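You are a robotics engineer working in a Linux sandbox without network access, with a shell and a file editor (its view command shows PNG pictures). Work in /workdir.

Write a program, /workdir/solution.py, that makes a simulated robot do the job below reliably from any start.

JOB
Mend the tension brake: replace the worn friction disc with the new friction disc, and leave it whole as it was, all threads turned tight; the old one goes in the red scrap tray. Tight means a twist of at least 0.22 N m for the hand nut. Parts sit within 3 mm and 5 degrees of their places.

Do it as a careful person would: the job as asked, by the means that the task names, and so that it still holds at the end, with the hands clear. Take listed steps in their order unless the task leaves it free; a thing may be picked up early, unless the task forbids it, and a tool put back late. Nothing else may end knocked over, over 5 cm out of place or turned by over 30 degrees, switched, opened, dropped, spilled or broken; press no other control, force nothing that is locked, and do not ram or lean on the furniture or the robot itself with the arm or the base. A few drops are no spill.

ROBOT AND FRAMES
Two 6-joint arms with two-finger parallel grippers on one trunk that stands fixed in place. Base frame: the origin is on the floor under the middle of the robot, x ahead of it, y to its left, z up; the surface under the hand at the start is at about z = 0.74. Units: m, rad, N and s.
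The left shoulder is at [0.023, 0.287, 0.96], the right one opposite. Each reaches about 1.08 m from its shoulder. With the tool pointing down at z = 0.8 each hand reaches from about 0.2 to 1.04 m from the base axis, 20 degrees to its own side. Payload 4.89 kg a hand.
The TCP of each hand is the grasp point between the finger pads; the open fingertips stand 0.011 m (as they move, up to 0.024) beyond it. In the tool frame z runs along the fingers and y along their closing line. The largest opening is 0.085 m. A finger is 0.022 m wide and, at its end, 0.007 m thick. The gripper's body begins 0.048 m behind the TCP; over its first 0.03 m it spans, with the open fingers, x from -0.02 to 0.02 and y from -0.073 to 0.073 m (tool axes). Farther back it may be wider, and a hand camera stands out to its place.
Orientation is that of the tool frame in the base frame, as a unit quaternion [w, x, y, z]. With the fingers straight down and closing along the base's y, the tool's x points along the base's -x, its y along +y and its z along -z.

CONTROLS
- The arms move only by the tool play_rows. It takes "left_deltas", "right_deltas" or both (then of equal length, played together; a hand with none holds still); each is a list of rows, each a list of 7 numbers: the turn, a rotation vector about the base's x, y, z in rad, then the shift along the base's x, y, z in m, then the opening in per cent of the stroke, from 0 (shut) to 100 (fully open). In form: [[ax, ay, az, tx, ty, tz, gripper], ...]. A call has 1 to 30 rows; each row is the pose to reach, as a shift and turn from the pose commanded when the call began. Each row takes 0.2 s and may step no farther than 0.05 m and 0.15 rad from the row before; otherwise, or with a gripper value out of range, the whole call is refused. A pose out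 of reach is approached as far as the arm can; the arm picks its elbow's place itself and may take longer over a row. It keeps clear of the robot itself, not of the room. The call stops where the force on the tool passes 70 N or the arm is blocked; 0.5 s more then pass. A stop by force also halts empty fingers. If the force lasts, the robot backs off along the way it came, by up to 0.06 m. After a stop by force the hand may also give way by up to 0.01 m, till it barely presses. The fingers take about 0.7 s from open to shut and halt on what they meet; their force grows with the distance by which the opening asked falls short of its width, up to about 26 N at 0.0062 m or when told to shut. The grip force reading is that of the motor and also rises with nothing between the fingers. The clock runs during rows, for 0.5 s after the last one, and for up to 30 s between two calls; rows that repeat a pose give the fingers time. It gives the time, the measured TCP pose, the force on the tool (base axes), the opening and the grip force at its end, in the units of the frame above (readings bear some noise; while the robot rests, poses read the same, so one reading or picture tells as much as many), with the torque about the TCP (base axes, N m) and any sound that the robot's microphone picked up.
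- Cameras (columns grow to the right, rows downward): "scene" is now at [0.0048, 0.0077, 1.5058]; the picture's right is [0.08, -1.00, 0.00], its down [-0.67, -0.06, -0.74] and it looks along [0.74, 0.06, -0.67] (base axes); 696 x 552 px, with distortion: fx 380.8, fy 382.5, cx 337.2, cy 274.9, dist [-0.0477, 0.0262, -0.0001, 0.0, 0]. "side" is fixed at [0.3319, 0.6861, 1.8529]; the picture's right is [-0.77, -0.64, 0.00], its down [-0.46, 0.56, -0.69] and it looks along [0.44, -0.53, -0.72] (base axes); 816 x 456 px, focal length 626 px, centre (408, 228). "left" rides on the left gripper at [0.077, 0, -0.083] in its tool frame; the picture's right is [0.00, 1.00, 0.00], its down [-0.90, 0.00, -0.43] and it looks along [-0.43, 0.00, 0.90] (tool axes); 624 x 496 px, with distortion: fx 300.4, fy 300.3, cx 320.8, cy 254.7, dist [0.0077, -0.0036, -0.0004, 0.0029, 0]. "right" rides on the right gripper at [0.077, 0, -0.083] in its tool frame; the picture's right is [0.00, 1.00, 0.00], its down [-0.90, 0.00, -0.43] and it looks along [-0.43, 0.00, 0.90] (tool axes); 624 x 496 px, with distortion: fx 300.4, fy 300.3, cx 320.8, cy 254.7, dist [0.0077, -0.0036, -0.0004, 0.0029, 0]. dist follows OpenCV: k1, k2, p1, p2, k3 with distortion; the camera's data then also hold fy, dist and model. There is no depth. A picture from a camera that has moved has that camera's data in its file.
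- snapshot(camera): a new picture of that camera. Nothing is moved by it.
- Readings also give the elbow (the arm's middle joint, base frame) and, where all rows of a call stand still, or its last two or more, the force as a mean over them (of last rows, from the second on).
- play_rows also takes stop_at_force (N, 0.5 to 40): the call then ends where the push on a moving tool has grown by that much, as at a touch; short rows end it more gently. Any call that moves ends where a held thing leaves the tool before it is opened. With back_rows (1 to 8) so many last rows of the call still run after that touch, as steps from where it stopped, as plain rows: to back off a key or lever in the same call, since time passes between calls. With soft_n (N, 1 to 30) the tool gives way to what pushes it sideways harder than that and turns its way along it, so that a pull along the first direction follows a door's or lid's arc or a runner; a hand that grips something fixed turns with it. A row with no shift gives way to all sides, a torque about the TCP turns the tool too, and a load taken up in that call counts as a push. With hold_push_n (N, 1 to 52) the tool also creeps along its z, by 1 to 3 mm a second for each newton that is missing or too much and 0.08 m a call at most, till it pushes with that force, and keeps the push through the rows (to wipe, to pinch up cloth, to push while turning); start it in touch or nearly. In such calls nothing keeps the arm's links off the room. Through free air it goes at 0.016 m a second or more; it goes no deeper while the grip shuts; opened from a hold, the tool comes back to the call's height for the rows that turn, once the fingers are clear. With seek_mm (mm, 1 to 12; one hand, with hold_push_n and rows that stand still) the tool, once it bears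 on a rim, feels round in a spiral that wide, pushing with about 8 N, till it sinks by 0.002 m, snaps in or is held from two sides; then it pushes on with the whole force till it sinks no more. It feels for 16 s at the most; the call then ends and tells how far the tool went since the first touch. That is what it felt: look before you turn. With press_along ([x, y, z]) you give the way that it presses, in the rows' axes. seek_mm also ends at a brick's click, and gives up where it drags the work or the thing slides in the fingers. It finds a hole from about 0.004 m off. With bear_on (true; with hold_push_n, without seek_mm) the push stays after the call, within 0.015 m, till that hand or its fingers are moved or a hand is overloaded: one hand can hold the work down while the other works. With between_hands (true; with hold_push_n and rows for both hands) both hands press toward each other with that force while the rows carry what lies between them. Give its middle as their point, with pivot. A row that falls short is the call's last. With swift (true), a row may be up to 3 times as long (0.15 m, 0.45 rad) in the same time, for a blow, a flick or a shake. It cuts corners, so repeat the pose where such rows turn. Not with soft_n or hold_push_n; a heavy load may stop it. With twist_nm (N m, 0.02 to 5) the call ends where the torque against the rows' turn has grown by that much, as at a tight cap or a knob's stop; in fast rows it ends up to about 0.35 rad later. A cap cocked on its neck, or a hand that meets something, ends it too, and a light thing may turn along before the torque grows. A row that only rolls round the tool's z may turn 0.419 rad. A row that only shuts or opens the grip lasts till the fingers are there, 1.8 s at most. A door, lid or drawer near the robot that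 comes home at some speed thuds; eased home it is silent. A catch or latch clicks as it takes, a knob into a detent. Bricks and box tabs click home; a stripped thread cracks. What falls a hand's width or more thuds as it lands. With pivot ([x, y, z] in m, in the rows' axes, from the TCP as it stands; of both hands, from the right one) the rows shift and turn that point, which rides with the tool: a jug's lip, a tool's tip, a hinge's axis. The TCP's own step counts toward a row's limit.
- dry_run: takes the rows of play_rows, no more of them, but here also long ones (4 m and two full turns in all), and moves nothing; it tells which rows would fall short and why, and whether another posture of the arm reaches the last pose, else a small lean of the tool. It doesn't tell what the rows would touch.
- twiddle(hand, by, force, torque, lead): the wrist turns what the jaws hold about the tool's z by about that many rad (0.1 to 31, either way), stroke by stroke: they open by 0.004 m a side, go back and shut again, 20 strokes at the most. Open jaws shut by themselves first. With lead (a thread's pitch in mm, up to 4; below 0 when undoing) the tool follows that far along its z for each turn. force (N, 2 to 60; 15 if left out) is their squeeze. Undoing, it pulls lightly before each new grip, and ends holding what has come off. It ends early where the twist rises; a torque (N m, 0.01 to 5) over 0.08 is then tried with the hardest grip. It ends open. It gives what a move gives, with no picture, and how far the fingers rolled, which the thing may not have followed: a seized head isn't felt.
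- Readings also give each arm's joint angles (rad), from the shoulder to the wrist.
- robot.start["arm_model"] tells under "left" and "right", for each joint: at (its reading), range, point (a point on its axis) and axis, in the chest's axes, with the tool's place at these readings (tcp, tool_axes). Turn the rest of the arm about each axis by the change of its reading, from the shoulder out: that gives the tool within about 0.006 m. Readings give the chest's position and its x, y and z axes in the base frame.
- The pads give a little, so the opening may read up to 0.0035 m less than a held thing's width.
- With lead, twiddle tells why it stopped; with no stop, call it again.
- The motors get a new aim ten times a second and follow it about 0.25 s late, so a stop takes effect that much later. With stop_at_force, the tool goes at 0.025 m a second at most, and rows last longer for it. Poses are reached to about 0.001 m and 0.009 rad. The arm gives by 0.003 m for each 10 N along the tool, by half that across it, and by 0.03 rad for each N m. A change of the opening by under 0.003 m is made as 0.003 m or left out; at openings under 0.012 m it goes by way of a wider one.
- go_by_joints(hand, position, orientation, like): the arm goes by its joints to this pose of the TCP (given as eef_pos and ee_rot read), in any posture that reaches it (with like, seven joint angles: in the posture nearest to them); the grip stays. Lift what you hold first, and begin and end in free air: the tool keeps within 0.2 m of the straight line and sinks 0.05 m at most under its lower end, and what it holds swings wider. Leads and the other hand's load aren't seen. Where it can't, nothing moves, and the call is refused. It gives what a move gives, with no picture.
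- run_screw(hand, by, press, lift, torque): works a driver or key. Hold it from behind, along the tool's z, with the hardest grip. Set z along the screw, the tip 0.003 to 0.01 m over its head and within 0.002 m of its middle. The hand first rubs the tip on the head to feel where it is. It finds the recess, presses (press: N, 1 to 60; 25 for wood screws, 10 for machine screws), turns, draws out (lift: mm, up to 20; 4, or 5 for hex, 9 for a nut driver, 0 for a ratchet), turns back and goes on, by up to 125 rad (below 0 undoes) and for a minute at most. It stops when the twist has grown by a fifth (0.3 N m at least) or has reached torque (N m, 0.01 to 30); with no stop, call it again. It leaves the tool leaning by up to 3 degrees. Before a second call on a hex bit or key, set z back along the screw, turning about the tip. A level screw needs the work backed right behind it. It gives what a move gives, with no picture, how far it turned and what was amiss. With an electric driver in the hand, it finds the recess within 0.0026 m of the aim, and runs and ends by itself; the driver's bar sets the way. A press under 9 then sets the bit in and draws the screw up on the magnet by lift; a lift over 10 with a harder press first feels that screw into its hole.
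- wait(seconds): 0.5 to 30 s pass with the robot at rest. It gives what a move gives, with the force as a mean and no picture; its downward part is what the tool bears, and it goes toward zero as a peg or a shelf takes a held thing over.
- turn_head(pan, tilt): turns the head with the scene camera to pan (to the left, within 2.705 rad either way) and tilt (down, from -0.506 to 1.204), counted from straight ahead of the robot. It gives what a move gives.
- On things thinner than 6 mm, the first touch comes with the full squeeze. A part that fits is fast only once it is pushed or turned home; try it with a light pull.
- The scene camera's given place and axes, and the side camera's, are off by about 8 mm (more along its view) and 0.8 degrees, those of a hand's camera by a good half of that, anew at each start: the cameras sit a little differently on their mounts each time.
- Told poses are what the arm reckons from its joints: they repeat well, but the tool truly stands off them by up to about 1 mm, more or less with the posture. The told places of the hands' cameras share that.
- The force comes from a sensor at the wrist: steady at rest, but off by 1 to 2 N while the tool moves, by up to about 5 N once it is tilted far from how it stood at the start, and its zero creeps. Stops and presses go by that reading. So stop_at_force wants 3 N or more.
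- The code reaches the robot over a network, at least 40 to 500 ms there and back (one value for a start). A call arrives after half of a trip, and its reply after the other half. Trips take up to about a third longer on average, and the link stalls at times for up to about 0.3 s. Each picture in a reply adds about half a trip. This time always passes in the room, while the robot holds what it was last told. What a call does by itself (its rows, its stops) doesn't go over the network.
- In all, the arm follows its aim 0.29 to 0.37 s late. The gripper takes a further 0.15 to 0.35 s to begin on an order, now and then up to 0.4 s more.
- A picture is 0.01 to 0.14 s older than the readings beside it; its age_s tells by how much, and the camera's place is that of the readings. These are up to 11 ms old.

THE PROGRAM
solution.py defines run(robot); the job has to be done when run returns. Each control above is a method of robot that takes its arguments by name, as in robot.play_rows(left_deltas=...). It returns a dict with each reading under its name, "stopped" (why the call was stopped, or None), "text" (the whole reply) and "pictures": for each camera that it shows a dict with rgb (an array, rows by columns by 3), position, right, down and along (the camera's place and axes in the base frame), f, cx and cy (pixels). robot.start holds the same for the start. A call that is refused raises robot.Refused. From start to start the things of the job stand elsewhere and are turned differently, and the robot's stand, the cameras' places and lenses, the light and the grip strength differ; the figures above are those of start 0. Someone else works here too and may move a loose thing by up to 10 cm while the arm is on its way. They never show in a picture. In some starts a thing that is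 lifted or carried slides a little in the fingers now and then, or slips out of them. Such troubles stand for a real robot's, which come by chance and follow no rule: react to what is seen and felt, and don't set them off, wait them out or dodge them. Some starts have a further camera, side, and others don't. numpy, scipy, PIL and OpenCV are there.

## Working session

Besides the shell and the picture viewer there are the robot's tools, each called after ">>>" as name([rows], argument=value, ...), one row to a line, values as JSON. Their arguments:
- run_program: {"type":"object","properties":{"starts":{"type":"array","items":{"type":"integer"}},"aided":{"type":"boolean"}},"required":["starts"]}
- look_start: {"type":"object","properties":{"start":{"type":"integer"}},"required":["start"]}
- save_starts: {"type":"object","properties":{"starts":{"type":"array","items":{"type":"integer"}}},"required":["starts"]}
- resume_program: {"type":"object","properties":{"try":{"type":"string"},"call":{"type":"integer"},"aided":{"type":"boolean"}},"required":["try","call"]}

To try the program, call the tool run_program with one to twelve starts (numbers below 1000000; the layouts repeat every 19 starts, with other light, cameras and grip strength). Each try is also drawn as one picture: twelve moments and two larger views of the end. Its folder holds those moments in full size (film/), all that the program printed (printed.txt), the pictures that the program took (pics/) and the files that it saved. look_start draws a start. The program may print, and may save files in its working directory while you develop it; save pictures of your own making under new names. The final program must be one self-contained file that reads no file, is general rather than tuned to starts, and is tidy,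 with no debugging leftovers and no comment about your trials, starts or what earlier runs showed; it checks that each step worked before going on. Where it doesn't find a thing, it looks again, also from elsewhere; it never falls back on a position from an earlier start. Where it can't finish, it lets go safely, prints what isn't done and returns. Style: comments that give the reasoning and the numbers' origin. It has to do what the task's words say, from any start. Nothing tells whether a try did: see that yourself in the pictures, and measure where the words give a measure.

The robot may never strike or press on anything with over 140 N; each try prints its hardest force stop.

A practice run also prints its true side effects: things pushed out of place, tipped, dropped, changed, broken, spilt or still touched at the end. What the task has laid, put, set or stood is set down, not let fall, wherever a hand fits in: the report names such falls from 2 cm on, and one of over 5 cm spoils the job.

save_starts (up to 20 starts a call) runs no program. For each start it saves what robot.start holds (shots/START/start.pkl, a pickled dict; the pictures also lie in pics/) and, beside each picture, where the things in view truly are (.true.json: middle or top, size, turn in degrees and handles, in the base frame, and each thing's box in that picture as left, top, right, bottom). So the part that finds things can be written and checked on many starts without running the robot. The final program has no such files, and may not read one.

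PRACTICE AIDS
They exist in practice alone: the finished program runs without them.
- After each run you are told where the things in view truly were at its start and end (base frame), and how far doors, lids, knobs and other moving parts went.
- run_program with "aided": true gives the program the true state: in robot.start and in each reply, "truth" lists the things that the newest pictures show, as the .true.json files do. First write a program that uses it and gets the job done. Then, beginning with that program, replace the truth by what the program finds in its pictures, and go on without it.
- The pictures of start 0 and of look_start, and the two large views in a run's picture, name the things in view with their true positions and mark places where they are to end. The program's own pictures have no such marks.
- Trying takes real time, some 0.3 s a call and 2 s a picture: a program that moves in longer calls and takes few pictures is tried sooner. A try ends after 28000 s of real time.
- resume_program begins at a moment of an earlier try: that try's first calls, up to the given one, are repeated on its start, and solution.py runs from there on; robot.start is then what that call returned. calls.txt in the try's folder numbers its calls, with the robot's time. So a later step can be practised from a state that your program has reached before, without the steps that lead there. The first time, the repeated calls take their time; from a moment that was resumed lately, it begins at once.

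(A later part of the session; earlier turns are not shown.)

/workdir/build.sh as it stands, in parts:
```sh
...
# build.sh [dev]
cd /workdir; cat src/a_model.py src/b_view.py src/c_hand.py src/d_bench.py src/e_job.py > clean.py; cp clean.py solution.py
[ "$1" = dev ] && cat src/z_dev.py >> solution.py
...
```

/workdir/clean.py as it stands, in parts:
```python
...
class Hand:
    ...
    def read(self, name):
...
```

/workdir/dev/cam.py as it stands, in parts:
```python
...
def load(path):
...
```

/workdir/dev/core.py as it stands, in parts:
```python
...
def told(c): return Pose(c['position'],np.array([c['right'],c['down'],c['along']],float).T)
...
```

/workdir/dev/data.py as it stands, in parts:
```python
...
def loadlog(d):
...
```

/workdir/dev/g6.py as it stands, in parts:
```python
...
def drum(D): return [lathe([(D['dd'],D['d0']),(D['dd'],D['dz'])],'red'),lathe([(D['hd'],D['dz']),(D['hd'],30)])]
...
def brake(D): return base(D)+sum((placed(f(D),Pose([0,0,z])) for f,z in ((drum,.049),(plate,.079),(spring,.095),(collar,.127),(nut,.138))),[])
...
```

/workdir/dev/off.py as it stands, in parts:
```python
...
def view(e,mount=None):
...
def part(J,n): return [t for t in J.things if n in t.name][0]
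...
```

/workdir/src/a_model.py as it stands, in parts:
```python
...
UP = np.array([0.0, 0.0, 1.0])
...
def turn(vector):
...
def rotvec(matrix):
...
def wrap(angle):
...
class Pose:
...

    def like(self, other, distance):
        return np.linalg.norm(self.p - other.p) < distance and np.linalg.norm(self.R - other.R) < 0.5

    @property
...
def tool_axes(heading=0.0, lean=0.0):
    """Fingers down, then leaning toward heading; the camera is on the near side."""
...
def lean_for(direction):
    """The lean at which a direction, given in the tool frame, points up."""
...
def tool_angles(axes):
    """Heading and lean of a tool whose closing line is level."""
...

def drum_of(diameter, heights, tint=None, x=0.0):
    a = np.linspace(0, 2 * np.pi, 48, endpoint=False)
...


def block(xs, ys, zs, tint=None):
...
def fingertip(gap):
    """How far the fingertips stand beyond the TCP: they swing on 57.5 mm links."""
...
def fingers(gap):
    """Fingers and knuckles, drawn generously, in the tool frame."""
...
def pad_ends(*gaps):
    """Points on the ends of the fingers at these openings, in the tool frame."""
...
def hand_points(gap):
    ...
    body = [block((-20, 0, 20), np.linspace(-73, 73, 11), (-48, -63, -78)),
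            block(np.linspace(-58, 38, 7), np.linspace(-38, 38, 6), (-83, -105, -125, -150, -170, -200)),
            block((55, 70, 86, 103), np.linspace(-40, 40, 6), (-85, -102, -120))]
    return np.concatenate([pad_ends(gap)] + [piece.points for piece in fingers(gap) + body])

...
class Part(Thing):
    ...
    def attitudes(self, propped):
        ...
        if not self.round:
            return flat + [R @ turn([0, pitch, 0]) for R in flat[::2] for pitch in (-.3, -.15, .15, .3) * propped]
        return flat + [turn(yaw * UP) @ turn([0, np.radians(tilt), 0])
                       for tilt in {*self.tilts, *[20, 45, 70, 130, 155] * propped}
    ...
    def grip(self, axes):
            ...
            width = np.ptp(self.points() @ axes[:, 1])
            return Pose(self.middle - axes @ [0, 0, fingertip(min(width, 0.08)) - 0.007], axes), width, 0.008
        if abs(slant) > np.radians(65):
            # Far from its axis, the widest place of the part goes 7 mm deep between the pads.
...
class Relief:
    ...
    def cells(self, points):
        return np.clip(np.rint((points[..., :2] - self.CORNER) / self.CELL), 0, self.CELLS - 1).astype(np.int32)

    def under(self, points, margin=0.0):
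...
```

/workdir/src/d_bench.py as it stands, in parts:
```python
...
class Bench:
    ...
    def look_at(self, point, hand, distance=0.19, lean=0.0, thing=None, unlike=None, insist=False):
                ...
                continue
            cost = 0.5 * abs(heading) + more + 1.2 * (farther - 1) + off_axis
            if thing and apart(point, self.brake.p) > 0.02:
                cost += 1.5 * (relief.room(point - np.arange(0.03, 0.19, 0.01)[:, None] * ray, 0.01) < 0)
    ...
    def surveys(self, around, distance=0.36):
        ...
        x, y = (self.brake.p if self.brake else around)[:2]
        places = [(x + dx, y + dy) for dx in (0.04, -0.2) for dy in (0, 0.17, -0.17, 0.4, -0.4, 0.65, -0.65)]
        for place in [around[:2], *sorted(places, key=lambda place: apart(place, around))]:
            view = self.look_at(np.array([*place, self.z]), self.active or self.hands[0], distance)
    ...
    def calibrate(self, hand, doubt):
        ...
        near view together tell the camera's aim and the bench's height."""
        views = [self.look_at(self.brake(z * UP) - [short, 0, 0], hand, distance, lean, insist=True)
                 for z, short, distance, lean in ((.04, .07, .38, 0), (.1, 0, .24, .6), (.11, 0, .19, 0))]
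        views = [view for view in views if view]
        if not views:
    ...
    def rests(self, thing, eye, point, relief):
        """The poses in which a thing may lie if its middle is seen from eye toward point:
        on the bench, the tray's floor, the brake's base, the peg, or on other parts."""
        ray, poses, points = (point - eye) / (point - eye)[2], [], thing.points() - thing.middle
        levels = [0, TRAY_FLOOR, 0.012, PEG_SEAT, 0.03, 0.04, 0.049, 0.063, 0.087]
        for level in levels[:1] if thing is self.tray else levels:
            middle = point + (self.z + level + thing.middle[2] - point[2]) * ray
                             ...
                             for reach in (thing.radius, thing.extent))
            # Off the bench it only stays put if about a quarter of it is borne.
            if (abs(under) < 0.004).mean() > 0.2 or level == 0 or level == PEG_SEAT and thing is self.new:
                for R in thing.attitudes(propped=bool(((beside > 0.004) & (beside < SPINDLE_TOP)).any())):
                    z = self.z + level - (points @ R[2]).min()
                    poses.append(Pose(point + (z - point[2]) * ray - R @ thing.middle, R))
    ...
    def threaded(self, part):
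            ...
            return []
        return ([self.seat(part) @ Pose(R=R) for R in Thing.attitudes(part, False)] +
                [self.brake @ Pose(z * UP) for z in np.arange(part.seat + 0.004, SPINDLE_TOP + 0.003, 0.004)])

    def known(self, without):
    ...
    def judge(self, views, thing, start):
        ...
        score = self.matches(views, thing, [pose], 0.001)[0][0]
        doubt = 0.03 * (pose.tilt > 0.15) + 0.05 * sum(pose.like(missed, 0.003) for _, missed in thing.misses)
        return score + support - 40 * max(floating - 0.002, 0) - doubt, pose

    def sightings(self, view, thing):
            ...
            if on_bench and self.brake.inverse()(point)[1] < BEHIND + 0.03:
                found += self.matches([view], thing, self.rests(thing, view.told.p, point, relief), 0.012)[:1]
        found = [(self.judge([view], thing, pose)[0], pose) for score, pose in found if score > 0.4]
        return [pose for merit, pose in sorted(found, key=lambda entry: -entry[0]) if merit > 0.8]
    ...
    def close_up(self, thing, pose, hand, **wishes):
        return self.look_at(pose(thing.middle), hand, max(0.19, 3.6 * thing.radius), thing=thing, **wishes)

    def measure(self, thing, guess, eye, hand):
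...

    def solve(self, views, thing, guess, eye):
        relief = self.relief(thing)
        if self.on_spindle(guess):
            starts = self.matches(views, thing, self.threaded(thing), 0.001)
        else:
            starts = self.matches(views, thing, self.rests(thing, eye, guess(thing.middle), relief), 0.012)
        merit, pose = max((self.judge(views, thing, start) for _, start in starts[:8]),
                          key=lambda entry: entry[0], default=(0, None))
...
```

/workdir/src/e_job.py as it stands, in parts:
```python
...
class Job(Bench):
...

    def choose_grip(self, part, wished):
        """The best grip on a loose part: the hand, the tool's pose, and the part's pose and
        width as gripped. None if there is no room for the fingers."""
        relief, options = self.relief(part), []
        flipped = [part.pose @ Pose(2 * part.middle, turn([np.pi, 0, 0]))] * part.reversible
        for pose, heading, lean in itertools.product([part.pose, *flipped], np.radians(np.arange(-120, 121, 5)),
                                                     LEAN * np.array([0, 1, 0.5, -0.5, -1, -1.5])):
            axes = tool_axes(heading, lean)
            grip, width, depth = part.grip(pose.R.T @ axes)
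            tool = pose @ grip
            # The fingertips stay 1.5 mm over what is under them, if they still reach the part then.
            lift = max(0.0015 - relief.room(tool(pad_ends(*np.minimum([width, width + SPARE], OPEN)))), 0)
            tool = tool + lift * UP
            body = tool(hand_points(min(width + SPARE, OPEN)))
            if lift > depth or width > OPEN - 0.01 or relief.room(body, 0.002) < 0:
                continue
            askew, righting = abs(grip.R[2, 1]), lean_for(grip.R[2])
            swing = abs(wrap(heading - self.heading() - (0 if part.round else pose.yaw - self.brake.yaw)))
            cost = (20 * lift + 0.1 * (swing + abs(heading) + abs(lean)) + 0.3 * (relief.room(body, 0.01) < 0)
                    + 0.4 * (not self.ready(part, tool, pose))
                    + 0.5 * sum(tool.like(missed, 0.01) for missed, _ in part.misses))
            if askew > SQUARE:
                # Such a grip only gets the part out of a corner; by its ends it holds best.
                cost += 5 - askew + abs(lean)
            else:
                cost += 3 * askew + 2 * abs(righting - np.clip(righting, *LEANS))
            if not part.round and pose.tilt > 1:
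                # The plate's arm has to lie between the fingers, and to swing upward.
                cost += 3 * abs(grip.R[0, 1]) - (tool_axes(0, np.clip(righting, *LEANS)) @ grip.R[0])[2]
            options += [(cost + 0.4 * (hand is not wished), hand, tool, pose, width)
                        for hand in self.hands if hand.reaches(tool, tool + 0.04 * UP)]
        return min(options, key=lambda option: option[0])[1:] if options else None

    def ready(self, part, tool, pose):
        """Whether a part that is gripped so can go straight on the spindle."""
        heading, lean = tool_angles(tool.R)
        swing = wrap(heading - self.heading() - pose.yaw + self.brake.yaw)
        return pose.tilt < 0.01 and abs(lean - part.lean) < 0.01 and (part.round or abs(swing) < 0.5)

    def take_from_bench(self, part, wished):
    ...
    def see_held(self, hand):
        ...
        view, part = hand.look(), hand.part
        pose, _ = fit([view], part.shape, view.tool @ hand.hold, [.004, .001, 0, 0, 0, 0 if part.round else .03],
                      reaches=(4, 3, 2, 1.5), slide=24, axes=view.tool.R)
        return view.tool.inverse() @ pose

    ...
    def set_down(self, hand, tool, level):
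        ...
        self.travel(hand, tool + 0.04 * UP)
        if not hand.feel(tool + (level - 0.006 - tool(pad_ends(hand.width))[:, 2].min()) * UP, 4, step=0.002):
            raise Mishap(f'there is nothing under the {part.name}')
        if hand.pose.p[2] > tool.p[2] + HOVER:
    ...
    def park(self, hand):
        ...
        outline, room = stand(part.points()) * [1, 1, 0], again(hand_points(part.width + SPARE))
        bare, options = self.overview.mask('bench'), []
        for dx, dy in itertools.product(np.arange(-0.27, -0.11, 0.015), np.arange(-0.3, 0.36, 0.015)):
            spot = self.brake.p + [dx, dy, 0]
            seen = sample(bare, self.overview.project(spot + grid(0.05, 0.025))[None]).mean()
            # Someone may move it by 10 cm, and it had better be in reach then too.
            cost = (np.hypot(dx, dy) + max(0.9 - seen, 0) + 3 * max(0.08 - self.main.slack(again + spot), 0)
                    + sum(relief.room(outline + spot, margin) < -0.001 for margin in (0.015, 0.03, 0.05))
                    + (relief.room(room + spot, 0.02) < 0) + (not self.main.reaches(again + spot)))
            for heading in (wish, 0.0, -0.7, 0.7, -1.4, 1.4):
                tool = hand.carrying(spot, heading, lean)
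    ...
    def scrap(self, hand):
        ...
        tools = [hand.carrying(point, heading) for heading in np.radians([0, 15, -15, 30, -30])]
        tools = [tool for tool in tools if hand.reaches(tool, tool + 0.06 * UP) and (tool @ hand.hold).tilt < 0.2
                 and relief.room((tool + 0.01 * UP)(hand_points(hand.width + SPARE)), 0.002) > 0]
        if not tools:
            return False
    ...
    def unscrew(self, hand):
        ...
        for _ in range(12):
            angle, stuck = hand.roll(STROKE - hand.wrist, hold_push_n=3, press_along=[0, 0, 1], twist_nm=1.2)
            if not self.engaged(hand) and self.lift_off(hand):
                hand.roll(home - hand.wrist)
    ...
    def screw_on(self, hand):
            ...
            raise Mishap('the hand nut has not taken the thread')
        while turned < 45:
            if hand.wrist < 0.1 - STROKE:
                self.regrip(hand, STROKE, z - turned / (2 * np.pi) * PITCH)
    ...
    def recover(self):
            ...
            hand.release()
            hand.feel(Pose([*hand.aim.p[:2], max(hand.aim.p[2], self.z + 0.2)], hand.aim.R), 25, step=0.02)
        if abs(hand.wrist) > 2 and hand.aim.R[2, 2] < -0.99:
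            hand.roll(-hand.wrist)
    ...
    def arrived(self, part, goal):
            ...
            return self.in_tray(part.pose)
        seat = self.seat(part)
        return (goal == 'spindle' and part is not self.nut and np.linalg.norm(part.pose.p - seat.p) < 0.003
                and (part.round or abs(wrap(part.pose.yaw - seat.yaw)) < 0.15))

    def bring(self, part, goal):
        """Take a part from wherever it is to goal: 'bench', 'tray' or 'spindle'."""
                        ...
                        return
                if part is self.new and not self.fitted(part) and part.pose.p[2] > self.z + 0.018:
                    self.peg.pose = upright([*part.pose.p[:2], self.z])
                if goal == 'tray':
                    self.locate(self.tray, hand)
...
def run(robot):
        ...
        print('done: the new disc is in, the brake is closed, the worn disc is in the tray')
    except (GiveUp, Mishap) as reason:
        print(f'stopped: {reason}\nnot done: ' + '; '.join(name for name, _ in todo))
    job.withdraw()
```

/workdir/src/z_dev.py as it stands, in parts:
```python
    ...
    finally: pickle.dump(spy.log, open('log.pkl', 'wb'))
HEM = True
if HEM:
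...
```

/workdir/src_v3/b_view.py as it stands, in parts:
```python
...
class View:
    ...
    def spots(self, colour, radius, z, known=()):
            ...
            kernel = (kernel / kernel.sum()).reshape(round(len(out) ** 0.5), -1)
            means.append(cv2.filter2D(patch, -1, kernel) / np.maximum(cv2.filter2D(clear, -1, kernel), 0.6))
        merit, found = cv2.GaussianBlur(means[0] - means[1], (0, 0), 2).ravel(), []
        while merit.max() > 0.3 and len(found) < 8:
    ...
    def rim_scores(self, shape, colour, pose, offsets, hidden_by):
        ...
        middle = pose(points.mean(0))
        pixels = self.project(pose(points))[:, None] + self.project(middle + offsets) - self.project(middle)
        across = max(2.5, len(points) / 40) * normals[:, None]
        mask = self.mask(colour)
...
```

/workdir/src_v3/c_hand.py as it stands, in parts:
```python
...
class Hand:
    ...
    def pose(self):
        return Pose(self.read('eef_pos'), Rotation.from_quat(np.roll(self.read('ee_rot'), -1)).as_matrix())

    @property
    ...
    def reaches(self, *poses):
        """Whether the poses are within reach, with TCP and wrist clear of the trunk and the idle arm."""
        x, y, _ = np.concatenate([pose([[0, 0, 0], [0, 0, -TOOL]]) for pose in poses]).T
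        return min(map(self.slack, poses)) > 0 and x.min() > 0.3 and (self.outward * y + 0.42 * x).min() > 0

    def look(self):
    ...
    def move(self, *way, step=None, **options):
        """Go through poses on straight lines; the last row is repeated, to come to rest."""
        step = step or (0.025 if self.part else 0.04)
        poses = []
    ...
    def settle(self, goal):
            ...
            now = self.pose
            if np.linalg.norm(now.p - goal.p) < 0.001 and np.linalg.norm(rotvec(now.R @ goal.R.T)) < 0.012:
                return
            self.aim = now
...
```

```bash
cd /workdir && sed -i "s/^HEM = True/HEM = False/" src/z_dev.py && python - <<'E'
import ast,re,collections
src=open('clean.py').read(); t=ast.parse(src)
names=collections.Counter(re.findall(r'[A-Za-z_]\w*',src))
defs=set()
for n in ast.walk(t):
    if isinstance(n,(ast.FunctionDef,ast.ClassDef)): defs.add(n.name)
    if isinstance(n,ast.Name) and isinstance(n.ctx,ast.Store): defs.add(n.id)
    if isinstance(n,ast.Attribute) and isinstance(n.ctx,ast.Store): defs.add(n.attr)
print([d for d in defs if names[d]<2])
for f in ast.walk(t):
    if isinstance(f,ast.FunctionDef):
        st={n.id for n in ast.walk(f) if isinstance(n,ast.Name) and isinstance(n.ctx,ast.Store)}|{a.arg for a in f.args.args}
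        ld={n.id for n in ast.walk(f) if isinstance(n,ast.Name) and isinstance(n.ctx,ast.Load)}
        if st-ld-{'_','self'}: print(f.name,st-ld-{'_','self'})
for i,l in enumerate(src.split('\n')):
    if len(l)>105: print(i+1,len(l),l.strip()[:70])
E
```

```text
['__matmul__', '__call__', '__add__']
attitudes {'propped'}
240 114 return flat + [R @ turn([0, pitch, 0]) for R in flat[::2] for pitch in
253 109 return Pose(self.middle - axes @ [0, 0, fingertip(min(width, 0.08)) - 
321 112 return np.clip(np.rint((points[..., :2] - self.CORNER) / self.CELL), 0
500 108 means.append(cv2.filter2D(patch, -1, kernel) / np.maximum(cv2.filter2D
513 108 pixels = self.project(pose(points))[:, None] + self.project(middle + o
622 107 return Pose(self.read('eef_pos'), Rotation.from_quat(np.roll(self.read
644 108 return min(map(self.slack, poses)) > 0 and x.min() > 0.3 and (self.out
714 107 if np.linalg.norm(now.p - goal.p) < 0.001 and np.linalg.norm(rotvec(no
873 109 places = [(x + dx, y + dy) for dx in (0.04, -0.2) for dy in (0, 0.17, 
909 106 for z, short, distance, lean in ((.04, .07, .38, 0), (.1, 0, .24, .6),
949 106 if (abs(under) < 0.004).mean() > 0.2 or level == 0 or level == PEG_SEA
950 106 for R in thing.attitudes(propped=bool(((beside > 0.004) & (beside < SP
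960 110 [self.brake @ Pose(z * UP) for z in np.arange(part.seat + 0.004, SPIND
987 110 doubt = 0.03 * (pose.tilt > 0.15) + 0.05 * sum(pose.like(missed, 0.003
997 110 found += self.matches([view], thing, self.rests(thing, view.told.p, po
1009 107 return self.look_at(pose(thing.middle), hand, max(0.19, 3.6 * thing.ra
1022 107 starts = self.matches(views, thing, self.rests(thing, eye, guess(thing
1105 112 for pose, heading, lean in itertools.product([part.pose, *flipped], np
1111 106 lift = max(0.0015 - relief.room(tool(pad_ends(*np.minimum([width, widt
1117 106 swing = abs(wrap(heading - self.heading() - (0 if part.round else pose
1118 110 cost = (20 * lift + 0.1 * (swing + abs(heading) + abs(lean)) + 0.3 * (
1192 113 pose, _ = fit([view], part.shape, view.tool @ hand.hold, [.004, .001, 
1204 110 if not hand.feel(tool + (level - 0.006 - tool(pad_ends(hand.width))[:,
1231 108 cost = (np.hypot(dx, dy) + max(0.9 - seen, 0) + 3 * max(0.08 - self.ma
1248 113 tools = [tool for tool in tools if hand.reaches(tool, tool + 0.06 * UP
1315 109 angle, stuck = hand.roll(STROKE - hand.wrist, hold_push_n=3, press_alo
1372 107 hand.feel(Pose([*hand.aim.p[:2], max(hand.aim.p[2], self.z + 0.2)], ha
1383 107 return (goal == 'spindle' and part is not self.nut and np.linalg.norm(
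```

```bash
cd /workdir && rm -rf src_v4 && cp -r src src_v4 && python - <<'E'
from dev.ed import *
p='src/a_model.py'; s=open(p).read()
s=sub(s,"""            return flat + [R @ turn([0, pitch, 0]) for R in flat[::2] for pitch in (-.3, -.15, .15, .3) * propped]
""","""            pitches = (-.3, -.15, .15, .3) * propped  # an end of the plate on a low part
            return flat + [R @ turn([0, pitch, 0]) for R in flat[::2] for pitch in pitches]
""")
s=sub(s,"""            return Pose(self.middle - axes @ [0, 0, fingertip(min(width, 0.08)) - 0.007], axes), width, 0.008
""","""            beyond = fingertip(min(width, 0.08)) - 0.007
            return Pose(self.middle - axes @ [0, 0, beyond], axes), width, 0.008
""")
s=sub(s,"""        return np.clip(np.rint((points[..., :2] - self.CORNER) / self.CELL), 0, self.CELLS - 1).astype(np.int32)
""","""        cells = np.rint((points[..., :2] - self.CORNER) / self.CELL)
        return np.clip(cells, 0, self.CELLS - 1).astype(np.int32)
""")
s=sub(s,"""    def like(self, other, distance):
""","""    def like(self, other, distance):
        \"\"\"Whether another pose is within this distance and about 20 degrees.\"\"\"
""")
s=sub(s,"""            block(np.linspace(-58, 38, 7), np.linspace(-38, 38, 6), (-83, -105, -125, -150, -170, -200)),
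""","""            block(np.linspace(-58, 38, 7), np.linspace(-38, 38, 6),
                  (-83, -105, -125, -150, -170, -200)),
""")
s=s.replace('drum_of(','cylinder(')
open(p,'w').write(s)

p='src/b_view.py'; s=open(p).read()
s=sub(s,"""            means.append(cv2.filter2D(patch, -1, kernel) / np.maximum(cv2.filter2D(clear, -1, kernel), 0.6))
""","""            share = cv2.filter2D(clear, -1, kernel)
            means.append(cv2.filter2D(patch, -1, kernel) / np.maximum(share, 0.6))
""")
s=sub(s,"""        pixels = self.project(pose(points))[:, None] + self.project(middle + offsets) - self.project(middle)
""","""        shifts = self.project(middle + offsets) - self.project(middle)
        pixels = self.project(pose(points))[:, None] + shifts
""")
open(p,'w').write(s)

p='src/c_hand.py'; s=open(p).read()
s=sub(s,"""        return Pose(self.read('eef_pos'), Rotation.from_quat(np.roll(self.read('ee_rot'), -1)).as_matrix())
""","""        axes = Rotation.from_quat(np.roll(self.read('ee_rot'), -1)).as_matrix()
        return Pose(self.read('eef_pos'), axes)
""")
s=sub(s,"""        \"\"\"Whether the poses are within reach, with TCP and wrist clear of the trunk and the idle arm.\"\"\"
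""","""        \"\"\"Whether the poses are within reach. TCP and wrist also keep 0.3 m before the trunk,
        and no more than 23 degrees over to the side of the idle arm.\"\"\"
""")
s=sub(s,"""        return min(map(self.slack, poses)) > 0 and x.min() > 0.3 and (self.outward * y + 0.42 * x).min() > 0
""","""        clear = x.min() > 0.3 and (self.outward * y + 0.42 * x).min() > 0
        return clear and min(map(self.slack, poses)) > 0
""")
s=sub(s,"""            if np.linalg.norm(now.p - goal.p) < 0.001 and np.linalg.norm(rotvec(now.R @ goal.R.T)) < 0.012:
""","""            askew = np.linalg.norm(rotvec(now.R @ goal.R.T))
            if np.linalg.norm(now.p - goal.p) < 0.001 and askew < 0.012:
""")
s=sub(s,"""        \"\"\"Go through poses on straight lines; the last row is repeated, to come to rest.\"\"\"
""","""        \"\"\"Go through poses on straight lines, in rows under the limits of 0.05 m and 0.15 rad,
        and more gently with a load. The last row is repeated, to come to rest.\"\"\"
""")
open(p,'w').write(s)

p='src/d_bench.py'; s=open(p).read()
s=sub(s,"""        places = [(x + dx, y + dy) for dx in (0.04, -0.2) for dy in (0, 0.17, -0.17, 0.4, -0.4, 0.65, -0.65)]
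""","""        # The places lie close enough for one picture to show what the fingers hide in the next.
        places = [(x + dx, y + dy) for dx in (0.04, -0.2)
                  for dy in (0, 0.17, -0.17, 0.4, -0.4, 0.65, -0.65)]
""")
s=sub(s,"""        views = [self.look_at(self.brake(z * UP) - [short, 0, 0], hand, distance, lean, insist=True)
                 for z, short, distance, lean in ((.04, .07, .38, 0), (.1, 0, .24, .6), (.11, 0, .19, 0))]
""","""        stations = ((.04, .07, .38, 0), (.1, 0, .24, .6), (.11, 0, .19, 0))
        views = [self.look_at(self.brake(z * UP) - [short, 0, 0], hand, distance, lean, insist=True)
                 for z, short, distance, lean in stations]
""")
s=cut(s,"        \"\"\"The poses in which a thing may lie if","        for level in levels[:1]","""        \"\"\"The poses in which a thing may lie if its middle is seen from eye toward point:
        on the bench, or on the tray's floor, the base, the peg, or a part of the brake.\"\"\"
        ray, poses, points = (point - eye) / (point - eye)[2], [], thing.points() - thing.middle
        levels = [0, TRAY_FLOOR, 0.012, PEG_SEAT, 0.03, 0.04, 0.049, 0.063, 0.087]
""")
s=cut(s,"            # Off the bench it only stays put","                    z = self.z + level - (points","""            # Above the bench it only stays put if a fair share of it is borne.
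            borne = (abs(under) < 0.004).mean() > 0.2
            propped = bool(((beside > 0.004) & (beside < SPINDLE_TOP)).any())
            if borne or level == 0 or level == PEG_SEAT and thing is self.new:
                for R in thing.attitudes(propped):
""")
s=sub(s,"""        return ([self.seat(part) @ Pose(R=R) for R in Thing.attitudes(part, False)] +
                [self.brake @ Pose(z * UP) for z in np.arange(part.seat + 0.004, SPINDLE_TOP + 0.003, 0.004)])
""","""        higher = np.arange(part.seat + 0.004, SPINDLE_TOP + 0.003, 0.004)
        return ([self.seat(part) @ Pose(R=R) for R in Thing.attitudes(part, False)] +
                [self.brake @ Pose(z * UP) for z in higher])
""")
s=sub(s,"""        doubt = 0.03 * (pose.tilt > 0.15) + 0.05 * sum(pose.like(missed, 0.003) for _, missed in thing.misses)
        return score + support - 40 * max(floating - 0.002, 0) - doubt, pose
""","""        refuted = sum(pose.like(missed, 0.003) for _, missed in thing.misses)
        doubt = 40 * max(floating - 0.002, 0) + 0.03 * (pose.tilt > 0.15) + 0.05 * refuted
        return score + support - doubt, pose
""")
s=sub(s,"""                found += self.matches([view], thing, self.rests(thing, view.told.p, point, relief), 0.012)[:1]
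""","""                poses = self.rests(thing, view.told.p, point, relief)
                found += self.matches([view], thing, poses, 0.012)[:1]
""")
s=sub(s,"""        return self.look_at(pose(thing.middle), hand, max(0.19, 3.6 * thing.radius), thing=thing, **wishes)
""","""        distance = max(0.19, 3.6 * thing.radius)  # nearer, the fingers would be at the bench
        return self.look_at(pose(thing.middle), hand, distance, thing=thing, **wishes)
""")
s=sub(s,"""    def solve(self, views, thing, guess, eye):
""","""    def solve(self, views, thing, guess, eye):
        \"\"\"The way of lying near a guess that fits the views best; None if none fits.\"\"\"
""")
s=sub(s,"""            starts = self.matches(views, thing, self.rests(thing, eye, guess(thing.middle), relief), 0.012)
""","""            poses = self.rests(thing, eye, guess(thing.middle), relief)
            starts = self.matches(views, thing, poses, 0.012)
""")
s=sub(s,"""            cost = 0.5 * abs(heading) + more + 1.2 * (farther - 1) + off_axis
""","""            # Costs are in rad of departure from the view wished for.
            cost = 0.5 * abs(heading) + more + 1.2 * (farther - 1) + off_axis
""")
open(p,'w').write(s)

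p='src/e_job.py'; s=open(p).read()
s=cut(s,"    def choose_grip(self, part, wished):","    def ready(self","""    def choose_grip(self, part, wished):
        \"\"\"The best grip on a loose part: the hand, the tool's pose, and the part's pose and
        width as gripped. None if there is no room for the fingers.\"\"\"
        relief, options = self.relief(part), []
        flipped = [part.pose @ Pose(2 * part.middle, turn([np.pi, 0, 0]))] * part.reversible
        headings, leans = np.radians(np.arange(-120, 121, 5)), LEAN * np.array([0, 1, .5, -.5, -1, -1.5])
        for pose, heading, lean in itertools.product([part.pose, *flipped], headings, leans):
            grip, width, depth = part.grip(pose.R.T @ tool_axes(heading, lean))
            tool, opening = pose @ grip, min(width + SPARE, OPEN)
            # The fingertips stay 1.5 mm over what is under them, if they still reach the part then.
            lift = max(0.0015 - relief.room(tool(pad_ends(min(width, OPEN), opening))), 0)
            tool = tool + lift * UP
            body = tool(hand_points(opening))
            if lift > depth or width > OPEN - 0.01 or relief.room(body, 0.002) < 0:
                continue
            cost = 20 * lift + 0.3 * (relief.room(body, 0.01) < 0) + self.grip_cost(part, pose, tool)
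            options += [(cost + 0.4 * (hand is not wished), hand, tool, pose, width)
                        for hand in self.hands if hand.reaches(tool, tool + 0.04 * UP)]
        return min(options, key=lambda option: option[0])[1:] if options else None

    def grip_cost(self, part, pose, tool):
        \"\"\"How poor a grip is. The weights only rank: above all it should let the part be
        stood up, then differ from grips that failed, then spare a second grip.\"\"\"
        (heading, lean), axes = tool_angles(tool.R), pose.R.T @ tool.R
        askew, righting = abs(axes[2, 1]), lean_for(axes[2])
        swing = wrap(heading - self.heading() - (0 if part.round else pose.yaw - self.brake.yaw))
        cost = (0.1 * (abs(swing) + abs(heading) + abs(lean)) + 0.4 * (not self.ready(part, tool, pose))
                + 0.5 * sum(tool.like(missed, 0.01) for missed, _ in part.misses))
        if askew > SQUARE:
            # Such a grip only gets the part out of a corner; by its ends it holds best.
            cost += 5 - askew + abs(lean)
        else:
            cost += 3 * askew + 2 * abs(righting - np.clip(righting, *LEANS))
        if not part.round and pose.tilt > 1:
            # The plate's arm has to lie between the fingers, and to swing upward.
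            cost += 3 * abs(axes[0, 1]) - (tool_axes(0, np.clip(righting, *LEANS)) @ axes[0])[2]
        return cost

""")
s=sub(s,"""        pose, _ = fit([view], part.shape, view.tool @ hand.hold, [.004, .001, 0, 0, 0, 0 if part.round else .03],
                      reaches=(4, 3, 2, 1.5), slide=24, axes=view.tool.R)
""","""        doubt = [.004, .001, 0, 0, 0, 0 if part.round else .03]
        pose, _ = fit([view], part.shape, view.tool @ hand.hold, doubt,
                      reaches=(4, 3, 2, 1.5), slide=24, axes=view.tool.R)
""")
s=sub(s,"""        if not hand.feel(tool + (level - 0.006 - tool(pad_ends(hand.width))[:, 2].min()) * UP, 4, step=0.002):
""","""        deepest = tool + (level - 0.006 - tool(pad_ends(hand.width))[:, 2].min()) * UP
        if not hand.feel(deepest, 4, step=0.002):
""")
s=sub(s,"""            # Someone may move it by 10 cm, and it had better be in reach then too.
            cost = (np.hypot(dx, dy) + max(0.9 - seen, 0) + 3 * max(0.08 - self.main.slack(again + spot), 0)
                    + sum(relief.room(outline + spot, margin) < -0.001 for margin in (0.015, 0.03, 0.05))
                    + (relief.room(room + spot, 0.02) < 0) + (not self.main.reaches(again + spot)))
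""","""            # The cost is the way in m, plus 1 for each drawback. Someone may move the part
            # by 10 cm, and it had better be in reach then too.
            crowded = sum(relief.room(outline + spot, margin) < -0.001 for margin in (.015, .03, .05))
            far = 3 * max(0.08 - self.main.slack(again + spot), 0) + (not self.main.reaches(again + spot))
            cost = (np.hypot(dx, dy) + max(0.9 - seen, 0) + crowded + far
                    + (relief.room(room + spot, 0.02) < 0))
""")
s=sub(s,"""        bare, options = self.overview.mask('bench'), []
""","""        bare, options = self.overview.mask('bench'), []
        # From 0.12 m before the spindle on, the hand is clear of the base and the drum.
""")
s=sub(s,"""        tools = [tool for tool in tools if hand.reaches(tool, tool + 0.06 * UP) and (tool @ hand.hold).tilt < 0.2
                 and relief.room((tool + 0.01 * UP)(hand_points(hand.width + SPARE)), 0.002) > 0]
""","""        tools = [tool for tool in tools
                 if hand.reaches(tool, tool + 0.06 * UP) and (tool @ hand.hold).tilt < 0.2
                 and relief.room((tool + 0.01 * UP)(hand_points(hand.width + SPARE)), 0.002) > 0]
""")
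s=sub(s,"""            angle, stuck = hand.roll(STROKE - hand.wrist, hold_push_n=3, press_along=[0, 0, 1], twist_nm=1.2)
""","""            # A hand nut that stands 1.2 N m, five times tight, is not forced.
            angle, stuck = hand.roll(STROKE - hand.wrist, twist_nm=1.2,
                                     hold_push_n=3, press_along=[0, 0, 1])
""")
s=sub(s,"""            hand.feel(Pose([*hand.aim.p[:2], max(hand.aim.p[2], self.z + 0.2)], hand.aim.R), 25, step=0.02)
""","""            hand.feel(hand.aim + max(self.z + 0.2 - hand.aim.p[2], 0) * UP, 25, step=0.02)
""")
s=sub(s,"""        seat = self.seat(part)
        return (goal == 'spindle' and part is not self.nut and np.linalg.norm(part.pose.p - seat.p) < 0.003
                and (part.round or abs(wrap(part.pose.yaw - seat.yaw)) < 0.15))
""","""        seat = self.seat(part)
        return (goal == 'spindle' and part is not self.nut
                and np.linalg.norm(part.pose.p - seat.p) < 0.003
                and (part.round or abs(wrap(part.pose.yaw - seat.yaw)) < 0.15))
""")
s=sub(s,"""                if part is self.new and not self.fitted(part) and part.pose.p[2] > self.z + 0.018:
                    self.peg.pose""","""                if part is self.new and not self.fitted(part) and part.pose.p[2] > self.z + 0.018:
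                    # It is still on its stand, which may have been moved with it.
                    self.peg.pose""")
s=sub(s,"""    except (GiveUp, Mishap) as reason:
        print(f'stopped""","""    except Exception as reason:  # whatever it was, the hands still have to let go safely
        print(f'stopped""")
s=sub(s,"""        while turned < 45:
""","""        while turned < 45:  # rad: the spindle stands 10 mm, or 36 rad, over the collar
""")
open(p,'w').write(s)
E
./build.sh dev; awk 'length>105 {print FILENAME": "FNR": "length}' src/[a-e]*.py; grep -n "cylinder" src/a_model.py | awk 'length>108' | head; python - <<'E'
# the refactored grip choice must equal the old one
import sys,importlib.util,os
os.system('cat src_v4/[a-e]*.py > /tmp/old_clean.py'); sys.path.insert(0,'/tmp')
from dev.off import *
import old_clean as O, clean as N
n=bad=0
for r in ['022_start68','022_start71','022_start67','020_start31','019_start33','019_start30']:
    for e in loadlog('runs/'+r)[14::6]:
        res=[]
        for M in (O,N):
            J=M.Job(FR); J.brake=M.Pose(*e['brake']); J.z=J.brake.p[2]; J.main=J.hands[0]
            for t in J.things:
                if t.name in e['things']: t.pose=M.Pose(*e['things'][t.name])
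            ts=[t for t in J.stack if t.pose and not J.on_spindle(t.pose)]; ts=sorted(ts,key=lambda t:-t.pose.tilt)[:1]
            res.append([(g and (g[0].side,g[1].p.round(5).tolist(),g[1].R.round(4).tolist())) for g in (J.choose_grip(t,J.main) for t in ts)])
        n+=len(res[0]); bad+=res[0]!=res[1]
print(n,bad)
E
```

```text
1582 solution.py
src/a_model.py: 276: 106
src/e_job.py: 186: 106
276:               [cylinder(41.3, (7.5, 21)), cylinder(29, (0, 7.5)), cylinder(39.5, [22])], bore(-.1, 22.1),
46 0
```

```bash
cd /workdir; cat build.sh; ./build.sh; grep -c "DEV WRAPPER" solution.py; wc -l solution.py; awk 'length>105' solution.py | wc -l; python -c "import ast;ast.parse(open('solution.py').read())"
```

```text
#!/bin/bash
# build.sh [dev]
cd /workdir; cat src/a_model.py src/b_view.py src/c_hand.py src/d_bench.py src/e_job.py > clean.py; cp clean.py solution.py
[ "$1" = dev ] && cat src/z_dev.py >> solution.py
python -m py_compile solution.py && wc -l solution.py
1512 solution.py
0
1512 solution.py
2
```

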